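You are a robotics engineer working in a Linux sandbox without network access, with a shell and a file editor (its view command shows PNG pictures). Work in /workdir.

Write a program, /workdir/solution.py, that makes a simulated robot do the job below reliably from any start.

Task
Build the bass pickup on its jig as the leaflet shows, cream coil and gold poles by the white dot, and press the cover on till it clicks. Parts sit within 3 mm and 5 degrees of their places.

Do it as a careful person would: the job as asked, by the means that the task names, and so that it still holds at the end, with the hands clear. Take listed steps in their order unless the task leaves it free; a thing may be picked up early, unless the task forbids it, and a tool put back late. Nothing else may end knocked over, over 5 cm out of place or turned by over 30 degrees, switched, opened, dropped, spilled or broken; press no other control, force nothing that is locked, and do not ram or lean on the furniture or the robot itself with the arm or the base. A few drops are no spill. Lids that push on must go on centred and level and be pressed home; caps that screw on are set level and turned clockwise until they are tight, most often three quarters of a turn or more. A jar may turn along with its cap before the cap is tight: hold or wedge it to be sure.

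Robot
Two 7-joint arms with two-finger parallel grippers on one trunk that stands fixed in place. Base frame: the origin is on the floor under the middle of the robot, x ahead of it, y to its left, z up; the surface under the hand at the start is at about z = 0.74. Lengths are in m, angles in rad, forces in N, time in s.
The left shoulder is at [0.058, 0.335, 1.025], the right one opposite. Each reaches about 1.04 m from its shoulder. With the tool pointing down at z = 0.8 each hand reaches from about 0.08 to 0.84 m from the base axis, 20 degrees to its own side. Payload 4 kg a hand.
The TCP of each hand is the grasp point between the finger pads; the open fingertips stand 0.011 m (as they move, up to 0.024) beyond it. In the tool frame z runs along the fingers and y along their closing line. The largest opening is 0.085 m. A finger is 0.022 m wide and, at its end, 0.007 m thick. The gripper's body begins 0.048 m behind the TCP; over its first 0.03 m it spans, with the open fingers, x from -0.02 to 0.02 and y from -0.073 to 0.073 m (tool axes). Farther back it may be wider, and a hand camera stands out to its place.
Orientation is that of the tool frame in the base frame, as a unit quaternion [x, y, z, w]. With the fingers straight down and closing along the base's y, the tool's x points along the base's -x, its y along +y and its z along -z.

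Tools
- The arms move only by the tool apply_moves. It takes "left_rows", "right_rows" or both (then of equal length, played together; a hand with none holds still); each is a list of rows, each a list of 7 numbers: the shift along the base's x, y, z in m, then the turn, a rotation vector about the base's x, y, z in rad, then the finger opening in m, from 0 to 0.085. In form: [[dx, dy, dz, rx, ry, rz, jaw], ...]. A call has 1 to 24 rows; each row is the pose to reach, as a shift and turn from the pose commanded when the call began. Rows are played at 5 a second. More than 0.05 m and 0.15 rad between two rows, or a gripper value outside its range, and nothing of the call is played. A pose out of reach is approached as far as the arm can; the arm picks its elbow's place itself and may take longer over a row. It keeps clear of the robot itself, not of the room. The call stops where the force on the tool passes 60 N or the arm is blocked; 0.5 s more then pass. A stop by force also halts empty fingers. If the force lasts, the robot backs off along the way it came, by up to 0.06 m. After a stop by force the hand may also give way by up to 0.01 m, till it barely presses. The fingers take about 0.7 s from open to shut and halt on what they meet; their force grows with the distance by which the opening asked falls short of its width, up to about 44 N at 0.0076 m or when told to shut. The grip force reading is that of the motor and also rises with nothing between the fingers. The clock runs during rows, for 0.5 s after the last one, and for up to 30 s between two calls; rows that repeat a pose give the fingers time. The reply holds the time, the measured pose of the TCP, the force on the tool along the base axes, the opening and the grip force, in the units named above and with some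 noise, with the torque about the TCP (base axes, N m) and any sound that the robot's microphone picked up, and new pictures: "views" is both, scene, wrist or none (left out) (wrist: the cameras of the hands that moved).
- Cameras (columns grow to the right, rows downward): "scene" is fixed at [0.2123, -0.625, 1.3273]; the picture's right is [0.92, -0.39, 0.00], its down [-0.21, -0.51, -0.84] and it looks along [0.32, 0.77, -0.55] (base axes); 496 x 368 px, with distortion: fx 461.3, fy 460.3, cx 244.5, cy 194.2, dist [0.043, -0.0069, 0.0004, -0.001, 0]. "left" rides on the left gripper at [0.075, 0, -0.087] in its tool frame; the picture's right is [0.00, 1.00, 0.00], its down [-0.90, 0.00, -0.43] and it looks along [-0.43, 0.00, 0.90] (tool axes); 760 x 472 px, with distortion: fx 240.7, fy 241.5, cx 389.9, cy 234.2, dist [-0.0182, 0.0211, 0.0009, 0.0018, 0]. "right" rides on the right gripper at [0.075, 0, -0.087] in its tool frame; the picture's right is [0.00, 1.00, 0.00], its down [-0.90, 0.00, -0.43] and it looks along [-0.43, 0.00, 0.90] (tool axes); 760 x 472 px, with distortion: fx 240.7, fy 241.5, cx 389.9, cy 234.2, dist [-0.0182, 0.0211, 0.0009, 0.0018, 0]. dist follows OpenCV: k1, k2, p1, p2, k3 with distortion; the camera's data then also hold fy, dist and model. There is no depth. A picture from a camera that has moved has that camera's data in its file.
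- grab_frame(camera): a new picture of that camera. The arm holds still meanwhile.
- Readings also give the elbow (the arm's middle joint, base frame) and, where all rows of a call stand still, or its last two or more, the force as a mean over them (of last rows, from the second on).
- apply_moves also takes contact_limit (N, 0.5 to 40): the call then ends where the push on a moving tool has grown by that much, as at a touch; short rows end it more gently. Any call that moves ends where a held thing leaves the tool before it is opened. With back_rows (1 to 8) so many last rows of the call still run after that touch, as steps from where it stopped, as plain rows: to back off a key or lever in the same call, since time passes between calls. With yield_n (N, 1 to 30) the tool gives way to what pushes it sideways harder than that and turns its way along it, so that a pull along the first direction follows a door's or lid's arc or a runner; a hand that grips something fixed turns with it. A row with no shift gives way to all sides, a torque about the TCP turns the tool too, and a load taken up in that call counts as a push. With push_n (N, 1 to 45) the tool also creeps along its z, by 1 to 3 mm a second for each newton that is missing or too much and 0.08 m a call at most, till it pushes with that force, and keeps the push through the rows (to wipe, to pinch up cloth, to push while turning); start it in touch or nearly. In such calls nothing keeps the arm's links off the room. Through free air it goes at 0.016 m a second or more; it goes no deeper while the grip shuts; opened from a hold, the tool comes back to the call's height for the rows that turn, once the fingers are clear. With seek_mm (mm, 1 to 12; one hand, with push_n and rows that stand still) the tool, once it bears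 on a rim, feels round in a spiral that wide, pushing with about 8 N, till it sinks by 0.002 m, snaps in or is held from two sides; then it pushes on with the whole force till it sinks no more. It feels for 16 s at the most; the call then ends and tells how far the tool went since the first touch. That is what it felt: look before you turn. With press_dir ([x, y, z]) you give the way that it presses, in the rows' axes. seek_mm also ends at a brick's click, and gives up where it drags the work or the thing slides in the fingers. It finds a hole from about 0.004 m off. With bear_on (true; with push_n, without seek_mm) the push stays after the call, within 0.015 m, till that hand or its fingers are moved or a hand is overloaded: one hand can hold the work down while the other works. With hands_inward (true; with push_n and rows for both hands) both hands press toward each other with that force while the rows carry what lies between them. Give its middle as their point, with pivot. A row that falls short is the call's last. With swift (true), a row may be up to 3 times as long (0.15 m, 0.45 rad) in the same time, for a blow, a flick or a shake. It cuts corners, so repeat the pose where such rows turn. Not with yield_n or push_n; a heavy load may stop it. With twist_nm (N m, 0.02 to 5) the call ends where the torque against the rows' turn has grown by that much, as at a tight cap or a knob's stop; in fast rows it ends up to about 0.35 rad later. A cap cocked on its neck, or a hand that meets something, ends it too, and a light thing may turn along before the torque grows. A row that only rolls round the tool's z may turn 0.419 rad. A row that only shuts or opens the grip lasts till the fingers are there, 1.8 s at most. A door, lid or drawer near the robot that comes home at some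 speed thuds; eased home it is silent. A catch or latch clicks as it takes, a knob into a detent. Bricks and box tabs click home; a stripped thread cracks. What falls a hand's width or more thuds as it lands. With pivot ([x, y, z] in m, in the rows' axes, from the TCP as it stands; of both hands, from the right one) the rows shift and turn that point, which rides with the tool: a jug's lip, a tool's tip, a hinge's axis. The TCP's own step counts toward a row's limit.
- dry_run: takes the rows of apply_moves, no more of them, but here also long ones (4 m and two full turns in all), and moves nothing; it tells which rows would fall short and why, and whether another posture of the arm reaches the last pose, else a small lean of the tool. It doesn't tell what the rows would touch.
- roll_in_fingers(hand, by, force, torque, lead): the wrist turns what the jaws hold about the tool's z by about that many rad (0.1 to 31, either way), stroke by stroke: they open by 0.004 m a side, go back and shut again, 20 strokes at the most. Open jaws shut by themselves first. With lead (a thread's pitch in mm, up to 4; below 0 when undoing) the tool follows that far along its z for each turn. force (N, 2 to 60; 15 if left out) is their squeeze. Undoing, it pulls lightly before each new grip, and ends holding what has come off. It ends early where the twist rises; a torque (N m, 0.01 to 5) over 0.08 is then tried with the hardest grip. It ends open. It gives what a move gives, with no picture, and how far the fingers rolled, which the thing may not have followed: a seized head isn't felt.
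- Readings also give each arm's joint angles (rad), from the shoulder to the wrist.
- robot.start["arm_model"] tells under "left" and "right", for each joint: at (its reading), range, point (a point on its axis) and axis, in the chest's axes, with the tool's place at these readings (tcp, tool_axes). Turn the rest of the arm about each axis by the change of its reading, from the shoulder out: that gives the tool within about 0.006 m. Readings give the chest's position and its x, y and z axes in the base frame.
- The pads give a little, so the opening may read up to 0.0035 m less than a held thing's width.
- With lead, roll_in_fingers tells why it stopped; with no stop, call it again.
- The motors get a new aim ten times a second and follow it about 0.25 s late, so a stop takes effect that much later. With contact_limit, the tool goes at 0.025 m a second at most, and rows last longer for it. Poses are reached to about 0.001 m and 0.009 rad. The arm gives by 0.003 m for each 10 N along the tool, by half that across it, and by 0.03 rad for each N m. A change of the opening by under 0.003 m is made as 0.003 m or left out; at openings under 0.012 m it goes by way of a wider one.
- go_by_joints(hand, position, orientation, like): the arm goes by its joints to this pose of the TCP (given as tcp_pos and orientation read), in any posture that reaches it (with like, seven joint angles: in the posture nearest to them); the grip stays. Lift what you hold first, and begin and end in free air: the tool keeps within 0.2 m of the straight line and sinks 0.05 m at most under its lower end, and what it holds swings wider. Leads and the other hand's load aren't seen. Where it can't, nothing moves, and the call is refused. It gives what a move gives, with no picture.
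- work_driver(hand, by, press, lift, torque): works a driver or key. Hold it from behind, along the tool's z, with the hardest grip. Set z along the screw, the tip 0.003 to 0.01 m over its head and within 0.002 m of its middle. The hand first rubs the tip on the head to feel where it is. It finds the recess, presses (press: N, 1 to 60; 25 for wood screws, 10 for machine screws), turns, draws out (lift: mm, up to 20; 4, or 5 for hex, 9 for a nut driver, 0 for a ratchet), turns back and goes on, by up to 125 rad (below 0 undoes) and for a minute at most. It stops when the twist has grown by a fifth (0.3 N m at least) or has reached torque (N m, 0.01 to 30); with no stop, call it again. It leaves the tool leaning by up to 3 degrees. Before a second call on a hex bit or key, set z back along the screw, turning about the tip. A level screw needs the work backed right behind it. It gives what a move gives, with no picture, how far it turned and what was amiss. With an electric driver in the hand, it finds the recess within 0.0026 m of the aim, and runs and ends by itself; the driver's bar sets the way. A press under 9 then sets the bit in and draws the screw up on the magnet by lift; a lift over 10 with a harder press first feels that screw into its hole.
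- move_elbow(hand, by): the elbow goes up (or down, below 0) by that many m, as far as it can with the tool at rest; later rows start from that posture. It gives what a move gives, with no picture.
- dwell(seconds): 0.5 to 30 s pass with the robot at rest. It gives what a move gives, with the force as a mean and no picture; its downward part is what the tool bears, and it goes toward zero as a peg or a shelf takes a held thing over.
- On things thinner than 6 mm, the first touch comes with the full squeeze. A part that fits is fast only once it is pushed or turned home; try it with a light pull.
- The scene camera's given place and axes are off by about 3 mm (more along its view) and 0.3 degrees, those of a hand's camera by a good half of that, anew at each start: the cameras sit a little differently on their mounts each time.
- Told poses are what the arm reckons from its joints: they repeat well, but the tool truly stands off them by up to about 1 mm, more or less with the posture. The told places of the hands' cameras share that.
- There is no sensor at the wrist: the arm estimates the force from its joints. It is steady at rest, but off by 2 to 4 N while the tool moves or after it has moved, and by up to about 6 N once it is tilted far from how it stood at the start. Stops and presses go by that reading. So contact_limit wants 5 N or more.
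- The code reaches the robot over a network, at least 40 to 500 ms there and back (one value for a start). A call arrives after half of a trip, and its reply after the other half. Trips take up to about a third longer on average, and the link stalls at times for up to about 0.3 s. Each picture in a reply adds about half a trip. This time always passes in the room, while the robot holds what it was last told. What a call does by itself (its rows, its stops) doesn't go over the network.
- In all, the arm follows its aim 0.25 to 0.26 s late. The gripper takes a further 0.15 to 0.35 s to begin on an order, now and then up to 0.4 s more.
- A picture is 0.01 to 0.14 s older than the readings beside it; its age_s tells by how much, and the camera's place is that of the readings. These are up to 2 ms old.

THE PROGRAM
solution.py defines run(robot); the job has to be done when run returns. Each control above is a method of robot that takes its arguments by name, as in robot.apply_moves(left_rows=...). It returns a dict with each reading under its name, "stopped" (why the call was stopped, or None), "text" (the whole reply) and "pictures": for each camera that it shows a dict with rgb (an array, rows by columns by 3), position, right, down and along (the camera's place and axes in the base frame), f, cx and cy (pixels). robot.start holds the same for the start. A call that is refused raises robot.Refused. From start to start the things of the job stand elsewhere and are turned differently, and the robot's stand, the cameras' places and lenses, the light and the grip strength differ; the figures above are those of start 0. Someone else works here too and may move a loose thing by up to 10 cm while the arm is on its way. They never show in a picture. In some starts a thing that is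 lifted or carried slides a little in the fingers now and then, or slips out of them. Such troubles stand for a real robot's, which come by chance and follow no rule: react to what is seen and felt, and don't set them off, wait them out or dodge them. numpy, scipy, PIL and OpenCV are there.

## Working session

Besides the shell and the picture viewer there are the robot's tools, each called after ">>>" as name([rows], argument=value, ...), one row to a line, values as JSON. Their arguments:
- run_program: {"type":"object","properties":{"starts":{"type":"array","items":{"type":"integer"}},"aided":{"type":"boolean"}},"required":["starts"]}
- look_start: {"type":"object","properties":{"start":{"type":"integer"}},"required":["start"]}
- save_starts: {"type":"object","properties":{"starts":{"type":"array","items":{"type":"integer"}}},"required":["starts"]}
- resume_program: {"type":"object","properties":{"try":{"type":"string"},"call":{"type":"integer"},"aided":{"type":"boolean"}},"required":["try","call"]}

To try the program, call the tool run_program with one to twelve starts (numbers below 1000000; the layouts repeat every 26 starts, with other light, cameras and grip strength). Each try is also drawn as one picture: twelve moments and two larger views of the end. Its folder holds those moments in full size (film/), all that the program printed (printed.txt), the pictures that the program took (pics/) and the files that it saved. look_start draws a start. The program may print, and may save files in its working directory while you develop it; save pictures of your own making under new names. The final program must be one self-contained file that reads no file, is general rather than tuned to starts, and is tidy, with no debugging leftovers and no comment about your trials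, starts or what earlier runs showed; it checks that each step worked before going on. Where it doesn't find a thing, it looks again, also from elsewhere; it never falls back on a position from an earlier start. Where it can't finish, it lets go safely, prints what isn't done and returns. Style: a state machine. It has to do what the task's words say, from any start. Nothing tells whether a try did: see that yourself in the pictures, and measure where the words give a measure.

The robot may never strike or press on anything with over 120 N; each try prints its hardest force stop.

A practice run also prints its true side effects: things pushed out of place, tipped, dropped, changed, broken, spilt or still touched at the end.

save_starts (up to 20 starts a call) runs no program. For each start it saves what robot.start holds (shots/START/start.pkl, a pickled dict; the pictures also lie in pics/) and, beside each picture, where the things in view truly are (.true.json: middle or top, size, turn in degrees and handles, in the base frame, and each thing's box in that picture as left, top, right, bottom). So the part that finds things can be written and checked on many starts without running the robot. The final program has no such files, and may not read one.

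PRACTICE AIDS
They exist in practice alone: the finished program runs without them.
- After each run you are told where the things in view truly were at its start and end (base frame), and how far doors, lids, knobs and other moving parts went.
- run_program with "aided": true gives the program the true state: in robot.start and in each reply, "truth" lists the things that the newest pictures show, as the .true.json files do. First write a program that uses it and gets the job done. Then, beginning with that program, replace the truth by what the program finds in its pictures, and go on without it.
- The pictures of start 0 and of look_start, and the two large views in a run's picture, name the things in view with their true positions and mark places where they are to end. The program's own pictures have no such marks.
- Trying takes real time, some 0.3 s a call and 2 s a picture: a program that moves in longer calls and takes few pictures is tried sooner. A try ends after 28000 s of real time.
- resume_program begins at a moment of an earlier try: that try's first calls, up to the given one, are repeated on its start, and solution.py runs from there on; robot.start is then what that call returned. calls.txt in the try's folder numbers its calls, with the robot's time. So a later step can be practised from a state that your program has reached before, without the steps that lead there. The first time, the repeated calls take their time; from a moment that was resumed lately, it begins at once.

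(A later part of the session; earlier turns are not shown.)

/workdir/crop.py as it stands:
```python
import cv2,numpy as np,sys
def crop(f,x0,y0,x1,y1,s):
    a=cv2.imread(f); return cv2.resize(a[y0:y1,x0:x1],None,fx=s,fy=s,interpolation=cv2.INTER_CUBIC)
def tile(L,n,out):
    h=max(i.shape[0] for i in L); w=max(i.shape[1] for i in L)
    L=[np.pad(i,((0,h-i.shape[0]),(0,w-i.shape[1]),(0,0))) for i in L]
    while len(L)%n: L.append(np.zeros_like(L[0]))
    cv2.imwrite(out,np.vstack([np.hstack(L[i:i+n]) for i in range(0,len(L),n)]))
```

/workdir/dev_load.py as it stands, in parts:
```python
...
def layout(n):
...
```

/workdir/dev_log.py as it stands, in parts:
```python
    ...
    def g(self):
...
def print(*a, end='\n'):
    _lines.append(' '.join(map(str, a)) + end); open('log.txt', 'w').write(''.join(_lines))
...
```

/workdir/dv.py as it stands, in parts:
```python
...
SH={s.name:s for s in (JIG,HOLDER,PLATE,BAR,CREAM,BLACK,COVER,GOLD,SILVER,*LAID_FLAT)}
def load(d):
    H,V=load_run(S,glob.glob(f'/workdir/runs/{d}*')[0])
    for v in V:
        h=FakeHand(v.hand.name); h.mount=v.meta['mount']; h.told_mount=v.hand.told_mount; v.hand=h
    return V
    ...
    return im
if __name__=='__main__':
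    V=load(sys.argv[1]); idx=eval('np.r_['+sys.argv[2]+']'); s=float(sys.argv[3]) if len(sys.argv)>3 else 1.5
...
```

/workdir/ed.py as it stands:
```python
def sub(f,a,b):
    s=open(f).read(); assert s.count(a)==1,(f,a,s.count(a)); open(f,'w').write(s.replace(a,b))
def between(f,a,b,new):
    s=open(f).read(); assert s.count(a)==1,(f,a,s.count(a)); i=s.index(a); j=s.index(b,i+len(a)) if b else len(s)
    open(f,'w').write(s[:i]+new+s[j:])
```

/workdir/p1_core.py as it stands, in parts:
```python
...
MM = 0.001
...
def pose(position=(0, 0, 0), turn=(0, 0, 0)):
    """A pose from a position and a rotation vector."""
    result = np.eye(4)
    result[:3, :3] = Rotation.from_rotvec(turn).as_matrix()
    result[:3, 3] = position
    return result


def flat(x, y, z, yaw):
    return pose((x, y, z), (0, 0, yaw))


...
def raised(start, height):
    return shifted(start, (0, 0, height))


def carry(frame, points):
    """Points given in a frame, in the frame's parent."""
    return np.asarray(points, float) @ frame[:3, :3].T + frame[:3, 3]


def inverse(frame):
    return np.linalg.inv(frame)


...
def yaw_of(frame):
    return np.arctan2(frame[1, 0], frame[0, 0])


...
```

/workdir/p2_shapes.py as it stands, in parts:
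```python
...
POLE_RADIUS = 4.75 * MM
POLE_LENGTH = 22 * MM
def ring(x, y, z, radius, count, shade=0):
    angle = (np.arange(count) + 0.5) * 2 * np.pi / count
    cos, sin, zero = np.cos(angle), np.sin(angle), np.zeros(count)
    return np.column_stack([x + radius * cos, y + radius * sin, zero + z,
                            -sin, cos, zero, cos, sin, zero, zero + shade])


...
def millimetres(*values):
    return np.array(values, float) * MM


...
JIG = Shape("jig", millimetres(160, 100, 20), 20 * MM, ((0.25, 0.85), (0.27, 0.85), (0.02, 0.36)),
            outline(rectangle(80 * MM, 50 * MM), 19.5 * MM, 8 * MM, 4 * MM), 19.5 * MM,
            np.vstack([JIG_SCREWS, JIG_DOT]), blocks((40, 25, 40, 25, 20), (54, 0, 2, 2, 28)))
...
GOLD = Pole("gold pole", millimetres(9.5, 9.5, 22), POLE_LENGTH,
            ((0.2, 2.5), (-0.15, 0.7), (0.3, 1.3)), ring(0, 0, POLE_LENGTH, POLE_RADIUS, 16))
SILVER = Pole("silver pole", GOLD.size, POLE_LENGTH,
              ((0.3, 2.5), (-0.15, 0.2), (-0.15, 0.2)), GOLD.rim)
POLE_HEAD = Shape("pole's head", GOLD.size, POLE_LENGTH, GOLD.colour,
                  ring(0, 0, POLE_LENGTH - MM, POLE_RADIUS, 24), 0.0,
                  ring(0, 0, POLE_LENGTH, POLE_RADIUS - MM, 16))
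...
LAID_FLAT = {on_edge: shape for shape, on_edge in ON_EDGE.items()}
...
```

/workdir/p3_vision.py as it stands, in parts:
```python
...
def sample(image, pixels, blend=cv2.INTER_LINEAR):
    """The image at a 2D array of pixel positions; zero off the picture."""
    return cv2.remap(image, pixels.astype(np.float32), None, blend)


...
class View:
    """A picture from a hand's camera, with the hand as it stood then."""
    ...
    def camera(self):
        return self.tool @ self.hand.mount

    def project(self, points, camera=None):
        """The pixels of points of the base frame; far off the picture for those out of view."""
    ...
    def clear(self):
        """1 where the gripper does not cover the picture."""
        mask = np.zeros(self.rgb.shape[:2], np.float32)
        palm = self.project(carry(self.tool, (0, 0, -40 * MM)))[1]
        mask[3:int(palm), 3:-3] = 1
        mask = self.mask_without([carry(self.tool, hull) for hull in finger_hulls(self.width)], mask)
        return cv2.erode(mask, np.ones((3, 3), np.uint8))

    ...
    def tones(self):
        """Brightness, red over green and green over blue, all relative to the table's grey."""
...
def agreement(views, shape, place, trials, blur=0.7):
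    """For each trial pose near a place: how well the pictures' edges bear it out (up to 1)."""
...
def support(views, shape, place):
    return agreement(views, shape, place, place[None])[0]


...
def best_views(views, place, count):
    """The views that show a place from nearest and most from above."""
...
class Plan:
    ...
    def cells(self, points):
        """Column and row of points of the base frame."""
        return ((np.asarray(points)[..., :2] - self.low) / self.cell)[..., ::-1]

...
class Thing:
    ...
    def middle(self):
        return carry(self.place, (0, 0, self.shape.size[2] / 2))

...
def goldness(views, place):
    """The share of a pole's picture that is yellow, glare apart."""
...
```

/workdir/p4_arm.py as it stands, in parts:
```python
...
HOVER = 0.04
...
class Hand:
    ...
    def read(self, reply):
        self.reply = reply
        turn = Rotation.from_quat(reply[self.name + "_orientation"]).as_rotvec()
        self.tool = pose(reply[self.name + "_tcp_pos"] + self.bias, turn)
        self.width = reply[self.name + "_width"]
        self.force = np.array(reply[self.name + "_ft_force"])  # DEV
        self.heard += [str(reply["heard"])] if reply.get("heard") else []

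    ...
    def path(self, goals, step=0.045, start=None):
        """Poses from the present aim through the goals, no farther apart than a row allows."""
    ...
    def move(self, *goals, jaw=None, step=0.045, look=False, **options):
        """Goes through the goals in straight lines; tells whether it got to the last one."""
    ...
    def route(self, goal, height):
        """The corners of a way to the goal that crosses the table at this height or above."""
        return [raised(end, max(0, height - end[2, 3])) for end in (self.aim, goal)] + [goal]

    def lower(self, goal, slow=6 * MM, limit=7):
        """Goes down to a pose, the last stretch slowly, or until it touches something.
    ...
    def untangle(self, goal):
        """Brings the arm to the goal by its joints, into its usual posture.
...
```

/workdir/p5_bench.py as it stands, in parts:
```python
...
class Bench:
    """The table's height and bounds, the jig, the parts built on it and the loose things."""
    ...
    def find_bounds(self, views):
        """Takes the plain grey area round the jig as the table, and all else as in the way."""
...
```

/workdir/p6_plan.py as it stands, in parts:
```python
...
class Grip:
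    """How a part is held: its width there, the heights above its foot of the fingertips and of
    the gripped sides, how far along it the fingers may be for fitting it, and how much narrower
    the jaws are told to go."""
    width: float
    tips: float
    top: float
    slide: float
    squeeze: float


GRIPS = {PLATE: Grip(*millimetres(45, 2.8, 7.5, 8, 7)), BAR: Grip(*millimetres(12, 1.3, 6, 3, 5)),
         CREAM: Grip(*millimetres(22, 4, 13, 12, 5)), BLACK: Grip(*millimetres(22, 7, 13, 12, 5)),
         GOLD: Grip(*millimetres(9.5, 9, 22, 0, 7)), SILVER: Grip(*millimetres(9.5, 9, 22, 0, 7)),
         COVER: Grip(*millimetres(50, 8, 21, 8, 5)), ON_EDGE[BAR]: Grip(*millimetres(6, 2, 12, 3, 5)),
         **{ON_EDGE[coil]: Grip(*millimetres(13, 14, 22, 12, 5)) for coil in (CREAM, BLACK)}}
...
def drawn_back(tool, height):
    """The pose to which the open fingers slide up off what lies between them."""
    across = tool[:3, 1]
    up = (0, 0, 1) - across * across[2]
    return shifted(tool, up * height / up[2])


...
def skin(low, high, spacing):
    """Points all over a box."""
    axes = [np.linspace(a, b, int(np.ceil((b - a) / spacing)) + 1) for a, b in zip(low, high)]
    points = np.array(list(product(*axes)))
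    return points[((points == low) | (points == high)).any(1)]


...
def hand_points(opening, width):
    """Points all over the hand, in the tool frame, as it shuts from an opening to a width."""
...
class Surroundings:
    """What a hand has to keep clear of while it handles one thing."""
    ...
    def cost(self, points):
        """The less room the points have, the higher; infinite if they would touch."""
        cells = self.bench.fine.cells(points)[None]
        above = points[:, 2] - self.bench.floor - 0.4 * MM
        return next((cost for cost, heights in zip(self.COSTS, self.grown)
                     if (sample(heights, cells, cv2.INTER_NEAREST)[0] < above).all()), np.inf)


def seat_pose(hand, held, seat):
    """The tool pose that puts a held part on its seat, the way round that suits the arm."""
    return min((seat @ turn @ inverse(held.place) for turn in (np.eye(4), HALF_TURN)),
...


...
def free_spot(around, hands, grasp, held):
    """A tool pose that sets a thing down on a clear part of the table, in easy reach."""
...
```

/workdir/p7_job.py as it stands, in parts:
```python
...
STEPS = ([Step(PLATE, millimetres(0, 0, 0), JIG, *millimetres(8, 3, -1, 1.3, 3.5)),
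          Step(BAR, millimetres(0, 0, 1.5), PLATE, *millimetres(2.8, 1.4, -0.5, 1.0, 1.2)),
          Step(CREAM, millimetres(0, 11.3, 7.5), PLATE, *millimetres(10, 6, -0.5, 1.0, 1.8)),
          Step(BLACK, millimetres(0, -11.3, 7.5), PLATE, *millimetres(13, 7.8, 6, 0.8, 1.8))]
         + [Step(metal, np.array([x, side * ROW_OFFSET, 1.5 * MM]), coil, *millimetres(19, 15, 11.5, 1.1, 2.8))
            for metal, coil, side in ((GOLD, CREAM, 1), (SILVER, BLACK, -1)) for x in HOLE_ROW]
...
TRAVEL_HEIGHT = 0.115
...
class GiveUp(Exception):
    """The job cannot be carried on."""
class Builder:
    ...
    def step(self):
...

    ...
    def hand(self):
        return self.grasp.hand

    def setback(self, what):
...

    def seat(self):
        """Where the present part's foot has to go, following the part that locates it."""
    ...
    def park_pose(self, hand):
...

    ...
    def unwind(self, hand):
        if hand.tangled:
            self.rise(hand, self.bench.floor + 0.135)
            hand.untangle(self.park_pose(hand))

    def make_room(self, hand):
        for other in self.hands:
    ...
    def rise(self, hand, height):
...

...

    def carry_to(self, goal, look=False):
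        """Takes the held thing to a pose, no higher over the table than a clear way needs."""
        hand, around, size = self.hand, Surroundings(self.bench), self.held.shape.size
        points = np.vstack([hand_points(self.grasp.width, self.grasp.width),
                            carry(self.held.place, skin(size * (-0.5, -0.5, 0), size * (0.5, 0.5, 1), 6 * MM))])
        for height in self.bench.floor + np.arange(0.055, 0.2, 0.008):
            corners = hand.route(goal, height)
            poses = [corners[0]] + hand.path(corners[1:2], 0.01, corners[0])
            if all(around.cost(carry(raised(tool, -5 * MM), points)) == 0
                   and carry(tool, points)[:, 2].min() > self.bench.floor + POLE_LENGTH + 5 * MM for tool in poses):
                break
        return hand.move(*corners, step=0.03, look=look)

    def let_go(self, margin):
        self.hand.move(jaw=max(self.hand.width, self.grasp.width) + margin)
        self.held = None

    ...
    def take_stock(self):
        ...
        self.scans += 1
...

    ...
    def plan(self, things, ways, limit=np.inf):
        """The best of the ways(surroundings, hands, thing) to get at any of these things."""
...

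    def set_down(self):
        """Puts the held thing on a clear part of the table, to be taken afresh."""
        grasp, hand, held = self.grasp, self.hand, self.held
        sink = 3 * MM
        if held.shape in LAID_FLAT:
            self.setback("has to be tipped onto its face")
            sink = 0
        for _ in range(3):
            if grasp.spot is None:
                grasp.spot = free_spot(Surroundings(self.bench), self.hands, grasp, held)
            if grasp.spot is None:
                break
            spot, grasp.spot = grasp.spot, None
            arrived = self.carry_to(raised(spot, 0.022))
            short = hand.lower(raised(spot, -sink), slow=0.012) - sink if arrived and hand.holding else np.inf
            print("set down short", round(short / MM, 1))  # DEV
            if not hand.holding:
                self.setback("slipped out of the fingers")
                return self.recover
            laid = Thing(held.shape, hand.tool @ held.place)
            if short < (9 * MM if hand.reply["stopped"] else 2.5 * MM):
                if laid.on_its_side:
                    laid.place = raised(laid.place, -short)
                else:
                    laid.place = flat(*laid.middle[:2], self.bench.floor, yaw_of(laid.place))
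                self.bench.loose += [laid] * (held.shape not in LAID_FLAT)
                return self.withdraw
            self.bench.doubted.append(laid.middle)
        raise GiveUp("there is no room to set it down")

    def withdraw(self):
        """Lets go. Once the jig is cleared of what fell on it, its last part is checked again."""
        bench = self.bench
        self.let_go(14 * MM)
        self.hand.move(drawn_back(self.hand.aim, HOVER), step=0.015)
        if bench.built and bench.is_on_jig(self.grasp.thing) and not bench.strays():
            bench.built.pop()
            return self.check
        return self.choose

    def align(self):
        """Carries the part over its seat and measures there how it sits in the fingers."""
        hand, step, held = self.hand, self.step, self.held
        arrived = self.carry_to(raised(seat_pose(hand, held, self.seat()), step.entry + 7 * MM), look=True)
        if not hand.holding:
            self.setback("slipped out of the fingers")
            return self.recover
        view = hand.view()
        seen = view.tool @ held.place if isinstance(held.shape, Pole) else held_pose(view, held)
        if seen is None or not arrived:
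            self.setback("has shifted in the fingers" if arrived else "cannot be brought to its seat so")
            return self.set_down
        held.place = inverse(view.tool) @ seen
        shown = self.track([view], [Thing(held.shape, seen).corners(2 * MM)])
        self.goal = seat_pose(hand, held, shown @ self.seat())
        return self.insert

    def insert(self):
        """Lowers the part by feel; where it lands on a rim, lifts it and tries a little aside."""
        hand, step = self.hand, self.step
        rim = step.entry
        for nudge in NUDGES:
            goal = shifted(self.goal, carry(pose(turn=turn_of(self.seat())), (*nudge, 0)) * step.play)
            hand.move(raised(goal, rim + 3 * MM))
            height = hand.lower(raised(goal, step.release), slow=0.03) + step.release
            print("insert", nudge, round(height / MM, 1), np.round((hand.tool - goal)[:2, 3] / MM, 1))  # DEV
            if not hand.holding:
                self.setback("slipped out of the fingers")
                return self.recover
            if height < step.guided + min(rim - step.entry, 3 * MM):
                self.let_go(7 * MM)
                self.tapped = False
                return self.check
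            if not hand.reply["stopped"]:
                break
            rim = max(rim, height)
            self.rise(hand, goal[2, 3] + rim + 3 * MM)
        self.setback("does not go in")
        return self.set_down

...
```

View /workdir/v/a.png

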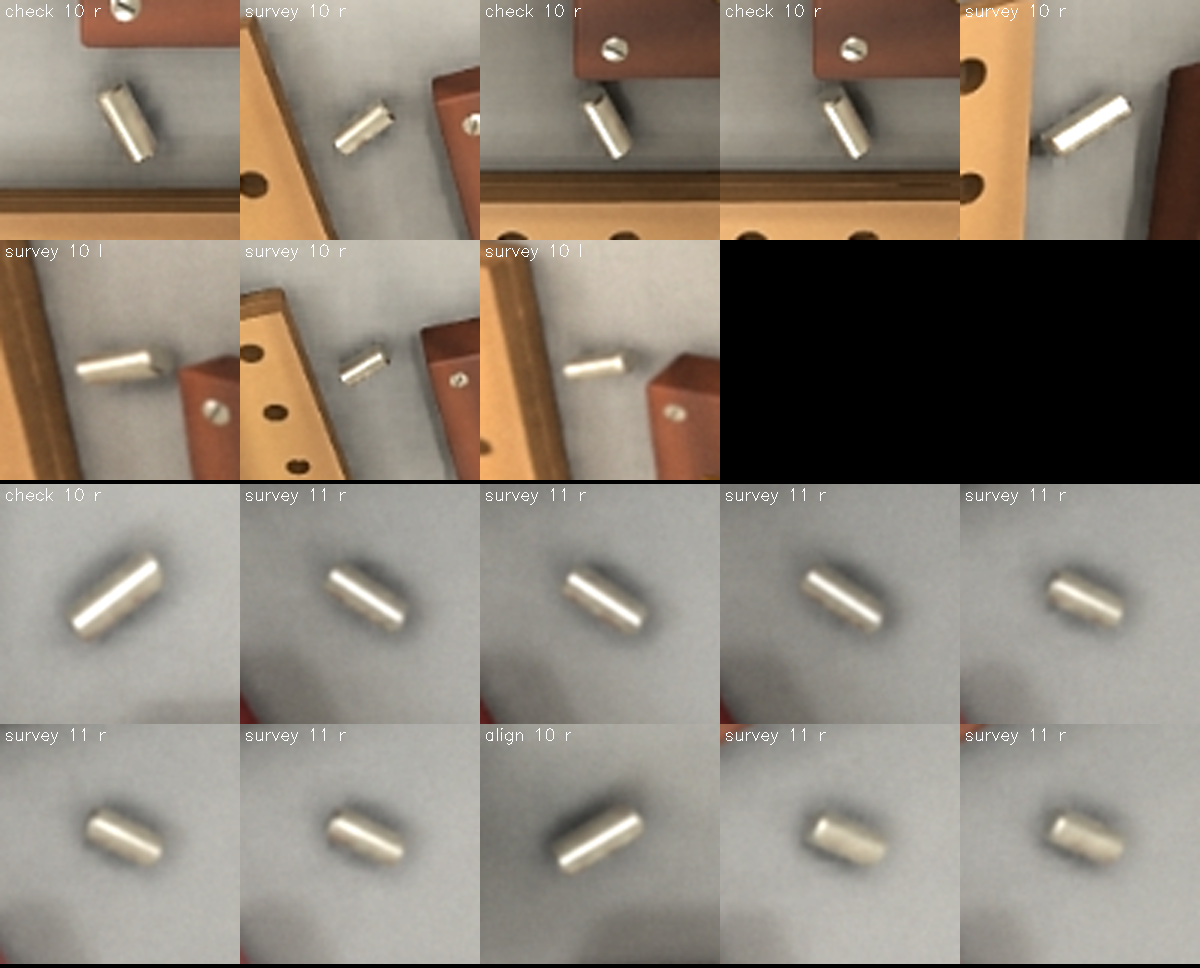

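```bash
cd /workdir && cat > t34.py <<'E'
import sys
args=sys.argv[1:]; sys.argv=sys.argv[:1]
exec(open('dv.py').read().split("if __name__")[0])
V=load(args[0]); p=millimetres(*map(float,args[1:4])); lo,hi=int(args[4]),int(args[5])
last={w.hand.name:w.hand for w in V}
for v in V: v.hand=last[v.hand.name]
ends=[i for i in range(lo,min(hi,len(V))) if V[i].tag=='survey' and (i+1==len(V) or V[i+1].tag!='survey')]
print(ends)
if not ends:
    ends=list(range(lo,hi,12))
else:
    ends=sorted(set(ends[:3]+[e-12*k for e in ends[-1:] for k in (1,2,3) if V[e-12*k].tag=='survey']))
b=Bench()
_lp=lying_poles
def lying_poles(views, plan, z, allowed, slack=0.0):
    if abs(z-b.floor)<1e-4: print('   allowed there',sample(allowed,plan.cells(p)[None,None])[0,0],end=' ')
    for m,t in _lp(views,plan,z,allowed,slack):
        if abs(z-b.floor)<1e-4: print(np.round(t.middle[:2]*1e3),round(m,2),t.shape.name[0],round(goldness(best_views(views,t.place,4),t.place),2),end=' | ')
        yield m,t
for e in ends:
    m=V[e].meta; s=e-11
    while V[s-1].tag in('recover','check') and e-s<15: s-=1
    b.floor=m['floor']; b.jig=Thing(JIG,m['jig'][1]); b.built=[Thing(SH[a],q) for a,q in m['built']]
    if not b.foreign.any(): b.loose=[Thing(SH[a],q) for a,q in m['loose']]; b.find_bounds(V[:12])
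    b.take_stock(V[s:e+1],[x.shape for x in STEPS[len(b.built):]]); print('\n',e,[(t.shape.name[:3],np.round(t.middle*1e3).tolist()) for t in b.loose if isinstance(t.shape,Pole)])
E
python t34.py 032_start1044 598 -121 745 190 258; python t34.py 032_start1047 686 -134 745 184 313
```

```text
[207, 220, 240, 256]
   allowed there 1 [ 599. -122.] 0.31 s 0.0 | [ 830. -211.] 0.16 s 0.0 | [ 839. -375.] 0.02 s 0.0 | [776. -22.] 0.23 s 0.0 | [829. 186.] 0.06 s 0.0 | 
 207 [('sil', [774.0, -21.0, 752.0]), ('sil', [747.0, -183.0, 773.0])]
   allowed there 1 [ 598. -121.] 0.3 s 0.0 | [ 830. -214.] 0.19 s 0.0 | [ 564. -218.] 0.24 g 0.65 | [773. -22.] 0.12 s 0.0 | [830. 176.] 0.06 s 0.0 | 
 220 [('sil', [774.0, -21.0, 752.0]), ('sil', [633.0, -14.0, 792.0])]
fallen cover [ 749. -199.  752.] 0 0.61
fallen cover [ 749. -198.  752.] 0 0.61

 232 [('sil', [774.0, -21.0, 752.0]), ('sil', [792.0, -174.0, 752.0])]
   allowed there 1 [ 599. -121.] 0.3 s 0.0 | [ 830. -209.] 0.17 s 0.0 | [777. -23.] 0.25 s 0.0 | [831. 187.] 0.01 s 0.0 | [ 625. -130.] 0.15 s 0.0 | [ 686. -217.] 0.11 g 0.4 | 
 240 [('sil', [774.0, -21.0, 752.0]), ('sil', [747.0, -184.0, 773.0])]
[200, 312]
   allowed there 1 [ 684. -132.] 0.31 s 0.0 | [ 742. -258.] 0.2 s 0.0 | [ 741. -228.] 0.17 s 0.0 | [ 742. -247.] 0.16 s 0.0 | [727. -43.] 0.18 s 0.0 | [ 740. -210.] 0.14 s 0.0 | 
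 200 [('sil', [724.0, -44.0, 751.0])]
   allowed there 1 [ 684. -132.] 0.28 s 0.0 | [ 808. -464.] 0.22 s 0.0 | [ 637. -318.] 0.16 g 0.25 | [ 513. -318.] 0.23 g 0.37 | [ 729. -276.] 0.16 s 0.0 | 
 276 [('sil', [711.0, -264.0, 772.0])]
   allowed there 1 [ 684. -133.] 0.26 s 0.0 | [ 742. -258.] 0.2 s 0.0 | [ 636. -235.] 0.02 s 0.0 | [ 741. -224.] 0.1 s 0.0 | [ 740. -210.] 0.08 s 0.0 | [ 513. -237.] 0.2 s 0.0 | 
 288 [('sil', [587.0, -84.0, 792.0])]
   allowed there 1 [ 686. -134.] 0.24 s 0.0 | [ 742. -189.] 0.24 s 0.0 | [ 746. -266.] 0.15 s 0.0 | [207. 231.] 0.25 s 0.0 | [ 739. -218.] 0.02 s 0.0 | [ 739. -238.] 0.07 s 0.0 | 
 300 [('sil', [686.0, -198.0, 772.0])]
   allowed there 1 [ 684. -132.] 0.25 s 0.0 | [ 637. -317.] 0.28 g 0.24 | [ 513. -318.] 0.21 g 0.37 | [ 809. -464.] 0.32 s 0.0 | [ 199. -520.] -0.01 s 0.0 | 
 312 [('sil', [711.0, -264.0, 772.0])]
```

```bash
cd /workdir && cat dev_load.py | head -40; for d in runs/0[12][0-9]_* runs/03*; do [ -f $d/views.pkl ] && python - "$d" <<'E'
import pickle,sys
V=pickle.load(open(sys.argv[1]+'/views.pkl','rb'))
ly=[i for i,v in enumerate(V) if v.get('truth') and any('pole piece' in t['name'] and 'centre' in t and (t['centre'][2]<0.748 or 0.758<t['centre'][2]<0.772 or t['centre'][2]>0.776 ) for t in v['truth']) and v['tag']=='survey']
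if V[-1].get('truth'): print(sys.argv[1][5:],len(V),len(ly),end='; ')
E
done
```

```text
import pickle,json,glob,cv2,numpy as np,os
class FakeHand:
    def __init__(s,name): s.name=name; s.side=1 if name=='left' else -1; s.mount=None
def load_run(S,d,mount=False):
    meta=pickle.load(open(d+'/views.pkl','rb'))
    J=[(f,json.load(open(f))) for f in sorted(glob.glob(d+'/pics/*.json'),key=lambda f:int(os.path.basename(f).split('_')[0])) if 'true' not in f and 'scene' not in f]
    H={n:FakeHand(n) for n in('left','right')}; V=[]; used=set()
    for m in meta:
        f,j=next((f,j) for f,j in J if f not in used and m['hand'] in os.path.basename(f) and np.allclose(j['position'],m['position'],atol=1e-6)); used.add(f)
        j=dict(j); j['rgb']=cv2.imread(f[:-5]+'.png')[...,::-1]
        h=H[m['hand']]; h.tool=m['tool']; h.width=m['width']
        if h.mount is None: h.mount=h.told_mount=S.inverse(h.tool)@S.camera_pose(j)
        if mount: h.mount=m['mount']
        v=S.View(j,h); v.meta=m; v.tag=m['tag']; v.file=f[:-5]+'.png'; V.append(v)
    return H,V
def layout(n):
    import re
    out=[];on=False
    for l in open('/workdir/lst.txt'):
        if l.startswith('=='): on=int(l.split()[1])==n%26; continue
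        if on:
            m=re.match(r'\s*(.*?) (\[.*?\]) (\[.*?\]) (\S+) (\S+)',l); out.append((m[1],np.array(eval(m[2])),float(m[4]),float(m[5])))
    return out
018_start2 368 20; 018_start6 208 0; 019_start16 249 0; 019_start19 239 0; 020_start16 159 12; 020_start20 204 0; 021_start20 217 0; 026_start1014 256 0; 026_start1016 222 0; 026_start1019 171 0; 027_start1014 171 36; 027_start1016 277 0; 029_start1016 150 0; 029_start1040 147 16; 029_start1042 120 0; 032_start1043 300 24; 032_start1044 314 96; 032_start1047 315 132; 032_start1050 230 12; 032_start1053 227 24; 032_start1061 365 24; 
```

```bash
cd /workdir && cat > t35.py <<'E'
import sys,copy,gc
args=sys.argv[1:]; sys.argv=sys.argv[:1]
exec(open('dv.py').read().split("if __name__")[0])
def crop(v,p):
    u=v.project(p).astype(int); x0,y0=int(np.clip(u[0]-44,0,672)),int(np.clip(u[1]-44,0,384)); s=np.s_[y0:y0+88,x0:x0+88]
    return dict(rgb=v.rgb[s].astype(np.uint8),tones=v.tones[s].astype(np.float16),clear=v.clear[s].astype(np.uint8),middle=v.middle-(x0,y0),focal=v.focal,dist=v.dist,tool=v.tool,mount=v.hand.mount,width=v.width)
for d in args:
    V=load(d); out=[]
    last={w.hand.name:w.hand for w in V}
    for v in V: v.hand=last[v.hand.name]
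    ends=[];n=0
    for i,v in enumerate(V):
        n=n+1 if v.tag=='survey' else 0
        if n and n%12==0: ends.append(i)
    def truth(s,e):
        T={}
        for v in V[s:e+1]:
            for x in v.meta['truth'] or []:
                if 'pole piece' in x['name'] and 'centre' in x: T[tuple(np.round(x['centre'],2))]=np.array(x['centre'])
        return list(T.values())
    ends=[e for e in ends if any(c[2]<0.748 or 0.758<c[2]<0.772 or c[2]>0.776 for c in truth(e-11,e))][:7]
    first=not V[-1].meta['truth']
    if first: ends=[11]
    b=Bench()
    for e in ends:
        m=V[e if not first else 21].meta; s=e-11
        while s and V[s-1].tag in('recover','check') and e-s<15: s-=1
        T=truth(s,e) if not first else [c for n,c,*_ in layout(int(d.split('start')[1])) if 'pole piece' in n]
        b.floor=m['floor']; b.jig=Thing(JIG,m['jig'][1]); b.built=[Thing(SH[a],q) for a,q in m['built']]
        if not b.foreign.any(): b.loose=[Thing(SH[a],q) for a,q in V[21].meta['loose']]; b.find_bounds(V[:12])
        W=V[s:e+1]
        def admit(finds,least,wanted):
            for merit,pole in finds:
                if merit>0.12:
                    err=min(np.linalg.norm(c-pole.middle) for c in T)
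                    out.append(dict(run=d,e=e,least=least,merit=merit,place=pole.place,err=err,floor=b.floor,lying=pole.on_its_side,views=[crop(v,pole.middle) for v in best_views(W,pole.place,4)]))
        b.admit=admit
        b.take_stock(W,[x.shape for x in STEPS[len(b.built):]]+[SILVER])
        for v in V: v.grains={}; v.__dict__.pop('tones',0); v.__dict__.pop('clear',0)
    pickle.dump(out,open(f'v/cand_{d}.pkl','wb')); print(d,ends,len(out),flush=True); del V,W,out; gc.collect()
E
timeout 570 python t35.py 032_start1043 032_start1044 032_start1047 032_start1050 032_start1053 032_start1061 018_start2 020_start16 027_start1014 029_start1040 031_start60 2>&1 | grep -v "^block\|^fallen"; ls runs | grep "start8$\|start34$"
```

```text
032_start1043 [207, 249] 107
032_start1044 [164, 207, 220, 240, 256, 276, 292] 332
007_start8
013_start8
014_start8
```

```bash
cd /workdir && sed -i 's/for e in ends if any(c\[2\]<0.748 or 0.758<c\[2\]<0.772 or c\[2\]>0.776 for c in truth(e-11,e))\]\[:7\]/for e in ends if any(c[2]<0.748 or 0.758<c[2]<0.772 or c[2]>0.776 for c in truth(e-11,e))][:4]/' t35.py && (for d in 032_start1047 032_start1050 032_start1053 032_start1061 018_start2 020_start16 027_start1014 029_start1040 031_start60 014_start8; do python t35.py $d; done > v/t35.log 2>&1 &) ; python - <<'E'
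import pickle,numpy as np
np.set_printoptions(suppress=True,linewidth=200,precision=2)
M=pickle.load(open('/workdir/runs/032_start1047/moves.pkl','rb'))
for m in M[-16:-3]:
    t=m['tool']; w=t[:3,3]-0.3095*t[:3,2]; g=m['goal']; wg=g[:3,3]-0.3095*g[:3,2]
    print(m['tag'],m['hand'][0],m['ok'],np.round(t[:3,3]*1e3),'wrist',np.round(w*1e3),'goal wrist',np.round(wg*1e3),np.array(m['joints']))
E
```

```text
withdraw r True [448. -57. 764.] wrist [ 448.  -55. 1073.] goal wrist [ 448.  -57. 1072.] [ 0.33  0.83 -0.45  1.74  0.53  0.7   0.77]
withdraw r True [448. -57. 803.] wrist [ 448.  -55. 1112.] goal wrist [ 448.  -57. 1112.] [ 0.3   0.76 -0.5   1.72  0.48  0.79  0.8 ]
inspect r True [ 360. -451.  960.] wrist [ 360. -451. 1270.] goal wrist [ 360. -450. 1270.] [-0.92  0.19 -0.61  1.99  0.13  1.    2.15]
inspect l True [444. -40. 804.] wrist [377. 205. 981.] goal wrist [379. 205. 982.] [ 0.51  0.88  0.18  2.22 -2.15  1.04  3.  ]
pick l True [444. -42. 795.] wrist [384. 205. 971.] goal wrist [386. 204. 972.] [ 0.5   0.91  0.18  2.19 -2.13  1.06  3.  ]
pick l True [445. -43. 764.] wrist [384. 204. 941.] goal wrist [386. 204. 942.] [ 0.6   1.01  0.3   2.17 -2.17  1.19  2.99]
pick l True [445. -43. 764.] wrist [384. 204. 941.] goal wrist [386. 204. 942.] [ 0.6   1.01  0.3   2.17 -2.17  1.19  2.99]
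set_down l False [417. -69. 804.] wrist [ 280.   31. 1062.] goal wrist [ 230.  -71. 1060.] [ 1.76  1.25  1.45  2.14 -1.92  1.02  3.05]
set_down l False [416. -69. 803.] wrist [ 279.   31. 1062.] goal wrist [ 257.  -70. 1044.] [ 1.76  1.25  1.45  2.14 -1.92  1.02  3.05]
set_down l False [417. -69. 803.] wrist [ 279.   30. 1062.] goal wrist [ 257.  -70. 1044.] [ 1.77  1.25  1.45  2.14 -1.91  1.01  3.05]
set_down l True [417. -69. 773.] wrist [ 279.   29. 1032.] goal wrist [ 279.   30. 1032.] [ 1.76  1.35  1.43  2.15 -2.    1.05  3.06]
set_down l False [418. -68. 770.] wrist [ 280.   30. 1030.] goal wrist [ 279.   30. 1004.] [ 1.77  1.41  1.48  2.15 -2.02  1.12  3.02]
set_down l True [418. -69. 770.] wrist [ 280.   30. 1030.] goal wrist [ 279.   30. 1030.] [ 1.76  1.41  1.48  2.15 -2.01  1.13  3.02]
```

```bash
cd /workdir && mkdir -p bak/032 && cp p*.py bak/032/ && python - <<'E'
from ed import sub, between
sub('p6_plan.py','''    slide: float
    squeeze: float
''','''    slide: float
    squeeze: float

    @property
    def sag(self):
        """How far the part can slip down in the fingers before it falls."""
        return self.top - self.tips
''')
between('p7_job.py','    def carry_to(self, goal, look=False):','    def let_go(self','''    def carry_to(self, goal, look=False):
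        """Takes the held thing to a pose by the lowest way that stays clear if it slips down."""
        hand, around, size = self.hand, Surroundings(self.bench), self.held.shape.size
        points = np.vstack([hand_points(self.grasp.width, self.grasp.width),
                            carry(self.held.place, skin(size * (-0.5, -0.5, 0), size * (0.5, 0.5, 1), 6 * MM))])
        for height in self.bench.floor + np.arange(0.055, 0.2, 0.004):
            corners = hand.route(goal, height)
            way = [carry(raised(tool, -GRIPS[self.held.shape].sag - 3 * MM), points)
                   for tool in [corners[0]] + hand.path(corners[1:2], 0.01, corners[0])]
            if all(around.cost(body) == 0 and body[:, 2].min() > self.bench.floor + POLE_LENGTH for body in way):
                break
        return hand.move(*corners, step=0.03, look=look)

''')
between('p7_job.py','    def set_down(self):','    def withdraw(self):','''    def set_down(self):
        """Puts the held thing on a clear part of the table, to be taken afresh."""
        grasp, hand, held = self.grasp, self.hand, self.held
        sink = 3 * MM
        if held.shape in LAID_FLAT:
            self.setback("has to be tipped onto its face")
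            sink = 0
        for _ in range(2):
            if grasp.spot is None:
                grasp.spot = free_spot(Surroundings(self.bench), self.hands, grasp, held)
            if grasp.spot is None:
                break
            spot, grasp.spot = grasp.spot, None
            arrived = self.carry_to(raised(spot, 0.022))
            short = hand.lower(raised(spot, -sink), slow=0.012) - sink if arrived and hand.holding else np.inf
            print("set down short", round(short / MM, 1))  # DEV
            if not hand.holding:
                self.setback("slipped out of the fingers")
                return self.recover
            if short < (GRIPS[held.shape].sag + MM if hand.reply["stopped"] else 2.5 * MM):
                laid = Thing(held.shape, hand.tool @ held.place)
                if laid.on_its_side:
                    laid.place = raised(laid.place, -short)
                else:
                    laid.place = flat(*laid.middle[:2], self.bench.floor, yaw_of(laid.place))
                self.bench.loose += [laid] * (held.shape not in LAID_FLAT)
                return self.withdraw
            self.bench.doubted.append(carry(spot, held.middle))
        return self.put_back

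    def put_back(self):
        """Returns a thing for which no other place can be reached, to be taken in another way."""
        grasp, hand = self.grasp, self.hand
        self.setback("cannot be set down from this grasp")
        self.barred.append(grasp)
        goal = raised(grasp.tool, 0.022)
        if not self.carry_to(goal) and hand.holding:
            self.rise(hand, self.bench.floor + TRAVEL_HEIGHT)
            if not (hand.untangle(raised(goal, TRAVEL_HEIGHT)) and hand.move(goal)):
                raise GiveUp("there is no room to set it down")
        if hand.holding:
            hand.lower(grasp.tool, slow=0.012)
            self.let_go(7 * MM)
            hand.move(drawn_back(hand.aim, HOVER), step=0.015)
        return self.recover

''')
sub('p7_job.py','''        arrived = self.carry_to(raised(seat_pose(hand, held, self.seat()), step.entry + 7 * MM), look=True)
''','''        hover = step.entry + GRIPS[held.shape].sag + 2 * MM
        arrived = self.carry_to(raised(seat_pose(hand, held, self.seat()), hover), look=True)
''')
sub('p7_job.py','''            hand.move(raised(goal, rim + 3 * MM))
            height = hand.lower(raised(goal, step.release), slow=0.03) + step.release
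''','''            hand.move(raised(goal, hand.aim[2, 3] - goal[2, 3]))
            height = hand.lower(raised(goal, step.release), slow=rim + 3 * MM - step.release) + step.release
''')
E
sleep 420; cat v/t35.log | grep -v "^block\|^fallen"
```

```text
032_start1047 [160, 200, 216, 228] 237
032_start1050 [155] 57
032_start1053 [150, 190] 104
```

```bash
cd /workdir && python - <<'E'
from ed import sub
sub('p7_job.py','''            self.rise(hand, self.bench.floor + TRAVEL_HEIGHT)
            if not (hand.untangle(raised(goal, TRAVEL_HEIGHT)) and hand.move(goal)):
                raise GiveUp("there is no room to set it down")
''','''            self.rise(hand, self.bench.floor + 0.135)
            if not (hand.untangle(self.park_pose(hand)) and self.carry_to(goal)) and hand.holding:
                raise GiveUp("there is no room to set it down")
''')
E
cat > t36.py <<'E'
import sys,glob,pickle
exec(''.join(open(f).read() for f in sorted(glob.glob('/workdir/p[1-3]_*.py'))))
class H: pass
def mk(c):
    v=View.__new__(View); v.hand=H(); v.hand.mount=c['mount']; v.tool=c['tool']; v.width=c['width']; v.rgb=c['rgb'].astype(np.float32)
    v.focal,v.middle,v.dist,v.grains=c['focal'],c['middle'],c['dist'],{}
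    cl=c['clear'].astype(np.float32); cl[:2]=cl[-2:]=0; cl[:,:2]=cl[:,-2:]=0
    v.__dict__['tones']=c['tones'].astype(np.float32); v.__dict__['clear']=cl
    return v
C=[c for f in sorted(glob.glob('v/cand_*.pkl')) for c in pickle.load(open(f,'rb'))]
for c in C: c['V']=[mk(x) for x in c.pop('views')]; c['top']=c['place'][2,3]-c['floor']>(0.007 if c['lying'] else 0.002); c['true']=c['err']<0.004
E
sleep 540; cat v/t35.log | grep -v "^block\|^fallen"
```

```text
032_start1047 [160, 200, 216, 228] 237
032_start1050 [155] 57
032_start1053 [150, 190] 104
032_start1061 [155, 197] 105
018_start2 [136, 177] 104
020_start16 [80] 59
027_start1014 [112, 135, 148] 203
029_start1040 [68, 91] 128
031_start60 [11] 67
014_start8 [11] 65
```

```bash
cd /workdir && cat > t37.py <<'E'
exec(open('t36.py').read())
class Barrel(Shape):
    def edges(self, eye):
        tx, ty = eye[:2] / max(np.linalg.norm(eye[:2]), 1e-9)
        return np.array([[r * (tx * np.cos(a) - ty * np.sin(a)), r * (ty * np.cos(a) + tx * np.sin(a)), z, 0, 0, 1, -ty, tx, 0, 0]
                         for r in [POLE_RADIUS] for a in np.arcsin(np.linspace(-.9, .9, 7)) for z in np.linspace(4, 18, 6) * MM])
BARREL=Barrel('b',GOLD.size,0,GOLD.colour,GOLD.rim)
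def lum(v,place,pts):
    px=v.project(carry(place,pts))[None]; return sample(v.tones,px)[0,:,0]
for c in C:
    V,p=c['V'],c['place']
    tr=np.array([p@pose((0,0,z*MM)) for z in (0,-22,22)])
    a=agreement(V,BARREL,p,tr); c['in']=a[0]; c['out']=max(a[1:].max(),0)
    per=[support([v],GOLD,p) for v in V]; c['min']=min(per); c['per']=per
    hd=[support([v],POLE_HEAD,p) for v in V]; c['hmin']=min(hd); c['head']=np.mean(hd)
    c['toplum']=min(np.median(lum(v,p,ring(0,0,POLE_LENGTH,2*MM,8)[:,:3])) for v in V)
    body=[np.percentile(lum(v,p,BARREL.edges(carry(inverse(p),v.camera[:3,3]))[:,:3]),75) for v in V]; c['lum']=np.mean(body); c['lmin']=min(body)
    c['inmin']=min(support([v],BARREL,p) for v in V)
def row(c,keys): return f"{c['run'][-9:]} {c['e']} {np.round(carry(c['place'],(0,0,.011))*1e3).astype(int)} "+' '.join(f'{k} {c[k]:.2f}' for k in keys)
if __name__=='__main__':
  for top in (0,1):
    L=[c for c in C if c['lying'] and c['top']==top]
    for c in L: c['new']=c['merit']+0.5*(c['in']-c['out'])
    print('LYING top',top,len(L)); keys=['merit','in','out','inmin','lum','lmin','new']
    for c in sorted([c for c in L if c['true']],key=lambda c:c['new'])[:9]: print(' T',row(c,keys))
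    for c in sorted([c for c in L if c['err']>0.012],key=lambda c:-c['new'])[:8]: print(' F',row(c,keys))
E
python t37.py
```

```text
LYING top 0 140
 T start1014 148 [644 115 745] merit 0.18 in 0.51 out 0.44 inmin 0.31 lum 0.98 lmin 0.71 new 0.21
 T start1014 135 [643 114 745] merit 0.20 in 0.69 out 0.45 inmin 0.22 lum 1.07 lmin 0.84 new 0.32
 T start1047 228 [ 684 -133  745] merit 0.19 in 0.72 out 0.00 inmin 0.62 lum 1.00 lmin 0.96 new 0.55
 T start1044 220 [ 598 -121  745] merit 0.30 in 0.81 out 0.23 inmin 0.74 lum 1.18 lmin 0.98 new 0.59
 T start1044 256 [ 598 -121  745] merit 0.31 in 0.86 out 0.24 inmin 0.83 lum 1.28 lmin 1.06 new 0.62
 T start1044 292 [ 598 -120  745] merit 0.32 in 0.86 out 0.22 inmin 0.81 lum 1.34 lmin 1.05 new 0.64
 T start1044 240 [ 599 -121  745] merit 0.30 in 0.84 out 0.12 inmin 0.76 lum 1.13 lmin 0.93 new 0.66
 T start1044 276 [ 598 -120  745] merit 0.33 in 0.85 out 0.18 inmin 0.80 lum 1.11 lmin 0.91 new 0.66
 T start1044 207 [ 599 -122  745] merit 0.31 in 0.82 out 0.11 inmin 0.76 lum 1.12 lmin 0.94 new 0.66
 F 14_start8 11 [452 251 746] merit 0.25 in 0.30 out 0.02 inmin -0.03 lum 0.89 lmin 0.75 new 0.39
 F start1040 68 [475  64 745] merit 0.30 in 0.13 out 0.00 inmin 0.11 lum 0.73 lmin 0.64 new 0.37
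 F 1_start60 11 [452 252 747] merit 0.21 in 0.28 out 0.02 inmin -0.03 lum 0.89 lmin 0.73 new 0.34
 F 18_start2 136 [703 467 744] merit 0.25 in 0.46 out 0.30 inmin 0.46 lum 0.35 lmin 0.35 new 0.33
 F 14_start8 11 [440 349 745] merit 0.23 in 0.18 out 0.00 inmin 0.10 lum 1.10 lmin 0.83 new 0.32
 F 18_start2 177 [605 356 744] merit 0.30 in 0.22 out 0.21 inmin -0.02 lum 0.80 lmin 0.43 new 0.31
 F 1_start60 11 [442 346 746] merit 0.20 in 0.17 out 0.00 inmin 0.07 lum 1.04 lmin 0.74 new 0.29
 F 1_start60 11 [467 257 744] merit 0.25 in 0.07 out 0.00 inmin -0.10 lum 0.83 lmin 0.71 new 0.28
LYING top 1 878
 T 0_start16 80 [625  27 763] merit 0.49 in 0.83 out 0.00 inmin 0.80 lum 0.66 lmin 0.60 new 0.90
 T 18_start2 177 [610 -12 785] merit 0.54 in 0.78 out 0.04 inmin 0.60 lum 0.99 lmin 0.88 new 0.91
 T start1044 164 [647 -44 786] merit 0.48 in 0.93 out 0.04 inmin 0.90 lum 0.88 lmin 0.74 new 0.92
 T start1043 249 [675  14 765] merit 0.55 in 0.82 out 0.00 inmin 0.65 lum 1.02 lmin 0.94 new 0.96
 F start1047 160 [571 -68 765] merit 0.33 in 0.46 out 0.03 inmin 0.38 lum 0.69 lmin 0.45 new 0.55
 F start1050 155 [571 -69 765] merit 0.29 in 0.51 out 0.02 inmin 0.42 lum 0.73 lmin 0.46 new 0.54
 F start1050 155 [571 -69 767] merit 0.28 in 0.49 out 0.01 inmin 0.41 lum 0.74 lmin 0.48 new 0.52
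 F start1047 200 [571 -68 765] merit 0.31 in 0.47 out 0.04 inmin 0.42 lum 0.68 lmin 0.44 new 0.52
 F start1047 216 [571 -69 765] merit 0.31 in 0.41 out 0.00 inmin 0.20 lum 0.60 lmin 0.44 new 0.52
 F start1047 160 [571 -69 766] merit 0.30 in 0.45 out 0.02 inmin 0.36 lum 0.71 lmin 0.48 new 0.51
 F start1047 200 [571 -68 766] merit 0.29 in 0.42 out 0.02 inmin 0.34 lum 0.68 lmin 0.47 new 0.49
 F start1043 249 [654  83 767] merit 0.29 in 0.40 out 0.02 inmin 0.34 lum 0.59 lmin 0.45 new 0.48
```

```bash
cd /workdir && cat > t38.py <<'E'
exec(open('t37.py').read().split("if __name__")[0])
keys=['merit','min','head','hmin','toplum','in','inmin']
for top in (0,1):
    L=[c for c in C if not c['lying'] and c['top']==top]
    print('STANDING top',top,len(L))
    for c in sorted([c for c in L if c['true']],key=lambda c:c['merit'])[:7]: print(' T',row(c,keys))
    for c in sorted([c for c in L if c['err']>0.005],key=lambda c:-c['merit'])[:(6,14)[top]]: print(' F',row(c,keys),round(c['err']*1e3))
E
python t38.py
```

```text
STANDING top 0 125
 T 0_start16 80 [ 824 -156  751] merit 0.37 min -0.07 head 0.23 hmin -0.16 toplum 0.73 in 0.39 inmin 0.16
 T start1053 150 [638 226 751] merit 0.43 min 0.41 head 0.42 hmin 0.31 toplum 0.76 in 0.07 inmin -0.14
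 T start1053 150 [ 801 -157  751] merit 0.44 min 0.36 head 0.34 hmin 0.19 toplum 0.87 in 0.05 inmin -0.00
 T start1053 190 [ 800 -157  751] merit 0.44 min 0.33 head 0.34 hmin 0.24 toplum 0.90 in 0.10 inmin 0.03
 T 0_start16 80 [582 166 751] merit 0.45 min 0.24 head 0.52 hmin 0.17 toplum 1.02 in 0.04 inmin -0.16
 T 18_start2 177 [ 727 -183  751] merit 0.45 min 0.28 head 0.43 hmin 0.11 toplum 0.91 in 0.10 inmin 0.01
 T 14_start8 11 [429  95 751] merit 0.45 min 0.25 head 0.48 hmin 0.29 toplum 0.95 in 0.08 inmin -0.11
 F start1047 228 [ 765 -304  751] merit 0.26 min 0.26 head 0.49 hmin 0.49 toplum 0.70 in -0.06 inmin -0.06 190
 F start1014 135 [ 473 -211  752] merit 0.23 min -0.04 head 0.29 hmin 0.09 toplum 0.60 in -0.00 inmin -0.15 10
 F start1047 160 [ 743 -312  751] merit 0.22 min 0.12 head 0.21 hmin -0.01 toplum 0.52 in -0.07 inmin -0.45 12
 F start1014 148 [ 474 -211  752] merit 0.21 min -0.05 head 0.24 hmin 0.08 toplum 0.63 in 0.01 inmin -0.12 10
 F start1040 91 [ 472 -212  751] merit 0.21 min -0.10 head 0.26 hmin 0.03 toplum 0.58 in -0.02 inmin -0.22 10
 F 1_start60 11 [706 434 751] merit 0.20 min 0.20 head 0.40 hmin 0.40 toplum 0.41 in -0.12 inmin -0.12 285
STANDING top 1 425
 T start1061 197 [631 100 771] merit 0.57 min 0.37 head 0.70 hmin 0.51 toplum 0.45 in 0.13 inmin -0.20
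 T start1043 207 [608  23 771] merit 0.71 min 0.65 head 0.79 hmin 0.69 toplum 0.35 in 0.19 inmin -0.12
 T start1061 155 [541  39 771] merit 0.74 min 0.69 head 0.79 hmin 0.71 toplum 0.48 in 0.46 inmin 0.04
 F start1014 148 [566  14 792] merit 0.64 min 0.63 head 0.91 hmin 0.89 toplum 0.14 in -0.07 inmin -0.16 104
 F start1044 292 [648 -14 792] merit 0.64 min 0.64 head 0.81 hmin 0.81 toplum 0.21 in 0.04 inmin 0.04 22
 F start1047 228 [ 686 -198  772] merit 0.63 min 0.63 head 0.95 hmin 0.95 toplum 0.22 in -0.46 inmin -0.46 70
 F start1044 256 [648 -14 792] merit 0.62 min 0.62 head 0.81 hmin 0.81 toplum 0.20 in 0.02 inmin 0.02 22
 F start1047 228 [ 686 -214  772] merit 0.62 min 0.62 head 0.95 hmin 0.95 toplum 0.23 in -0.44 inmin -0.44 86
 F start1047 228 [ 687 -231  772] merit 0.62 min 0.62 head 0.94 hmin 0.94 toplum 0.26 in -0.37 inmin -0.37 102
 F start1044 220 [647 -14 792] merit 0.61 min 0.61 head 0.78 hmin 0.78 toplum 0.18 in 0.03 inmin 0.03 22
 F start1047 228 [ 708 -247  772] merit 0.60 min 0.60 head 0.94 hmin 0.94 toplum 0.12 in -0.03 inmin -0.03 120
 F start1047 228 [ 707 -230  772] merit 0.58 min 0.58 head 0.94 hmin 0.94 toplum 0.12 in -0.07 inmin -0.07 104
 F start1047 228 [ 706 -197  772] merit 0.57 min 0.57 head 0.95 hmin 0.95 toplum 0.14 in -0.27 inmin -0.27 73
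 F start1047 228 [ 707 -213  772] merit 0.57 min 0.57 head 0.93 hmin 0.93 toplum 0.15 in -0.20 inmin -0.20 88
 F start1047 228 [ 688 -248  772] merit 0.56 min 0.56 head 0.95 hmin 0.95 toplum 0.21 in -0.30 inmin -0.30 118
 F start1044 256 [633 -14 792] merit 0.56 min 0.56 head 0.86 hmin 0.86 toplum 1.00 in -0.25 inmin -0.25 22
 F start1044 220 [633 -14 792] merit 0.54 min 0.54 head 0.82 hmin 0.82 toplum 1.00 in -0.27 inmin -0.27 22
```

```bash
cd /workdir && cat > t38.py <<'E'
exec(open('t37.py').read().split("if __name__")[0])
from collections import Counter
keys=['merit','min','head','hmin','toplum']
print(Counter((c['top'],c['lying'],c['true'],len(c['V'])) for c in C if c['merit']>0.33))
L=[c for c in C if not c['lying'] and c['top'] and len(c['V'])>1]
for c in sorted([c for c in L if c['err']>0.005],key=lambda c:-c['merit'])[:8]: print(' F',row(c,keys),round(c['err']*1e3),len(c['V']))
for c in [c for c in C if c['top'] and len(c['V'])==1 and c['merit']>0.6][:6]: print(c['run'],c['e'],np.round(c['V'][0].camera[:3,3]*1e3),np.round(c['place'][:3,3]*1e3))
E
python t38.py; python - <<'E'
import pickle,numpy as np
V=pickle.load(open('/workdir/runs/032_start1047/views.pkl','rb'))
for v in V[217:229]: print(v['hand'],np.round(v['tool'][:3,3]*1e3),np.round(np.array(v['position'])*1e3))
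E
```

```text
Counter({(np.False_, np.False_, np.True_, 4): 86, (np.True_, np.True_, np.False_, 4): 21, (np.False_, np.False_, np.True_, 3): 18, (np.True_, np.False_, np.False_, 3): 18, (np.True_, np.False_, np.False_, 1): 14, (np.False_, np.True_, np.True_, 4): 9, (np.True_, np.False_, np.False_, 2): 8, (np.True_, np.False_, np.False_, 4): 6, (np.True_, np.True_, np.True_, 4): 4, (np.False_, np.True_, np.False_, 4): 4, (np.True_, np.True_, np.False_, 2): 3, (np.True_, np.False_, np.True_, 4): 3, (np.False_, np.False_, np.True_, 1): 2, (np.False_, np.False_, np.True_, 2): 2, (np.False_, np.True_, np.True_, 2): 2, (np.False_, np.True_, np.False_, 1): 2, (np.False_, np.True_, np.True_, 3): 1})
 F start1014 148 [566  14 792] merit 0.64 min 0.63 head 0.91 hmin 0.89 toplum 0.14 104 2
 F start1047 216 [570 -84 792] merit 0.47 min 0.31 head 0.64 hmin 0.43 toplum 0.11 21 4
 F start1044 207 [ 747 -183  773] merit 0.44 min 0.23 head 0.52 hmin 0.17 toplum 0.15 164 2
 F start1014 148 [566  47 792] merit 0.44 min 0.08 head 0.64 hmin 0.08 toplum 0.15 112 3
 F start1044 276 [ 747 -184  773] merit 0.44 min 0.21 head 0.51 hmin 0.14 toplum 0.17 164 2
 F start1044 164 [ 747 -184  773] merit 0.44 min 0.22 head 0.51 hmin 0.15 toplum 0.13 147 2
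 F start1044 220 [ 747 -184  773] merit 0.43 min 0.22 head 0.50 hmin 0.16 toplum 0.17 164 2
 F start1014 148 [566  31 792] merit 0.43 min 0.09 head 0.63 hmin 0.05 toplum 0.13 106 3
032_start1044 220 [633. -79. 948.] [647. -14. 781.]
032_start1044 256 [633. -80. 948.] [648. -14. 781.]
032_start1044 292 [633. -79. 947.] [648. -14. 781.]
032_start1047 228 [ 579. -193.  946.] [ 686. -214.  761.]
032_start1047 228 [ 579. -193.  946.] [ 687. -231.  761.]
032_start1047 228 [ 579. -193.  946.] [ 686. -198.  761.]
left [360. 371. 875.] [295. 332. 963.]
right [360. -29. 875.] [295.  10. 962.]
left [501. 370. 876.] [436. 331. 963.]
right [500. -30. 875.] [435.   9. 963.]
left [660. 370. 875.] [579. 332. 948.]
right [660. -29. 875.] [579.  10. 948.]
left [660. 170. 875.] [579. 132. 948.]
right [ 660. -230.  875.] [ 579. -191.  948.]
left [500. 170. 875.] [434. 132. 962.]
right [ 500. -230.  876.] [ 434. -191.  963.]
left [360. 170. 875.] [294. 132. 962.]
right [ 360. -230.  875.] [ 294. -192.  963.]
```

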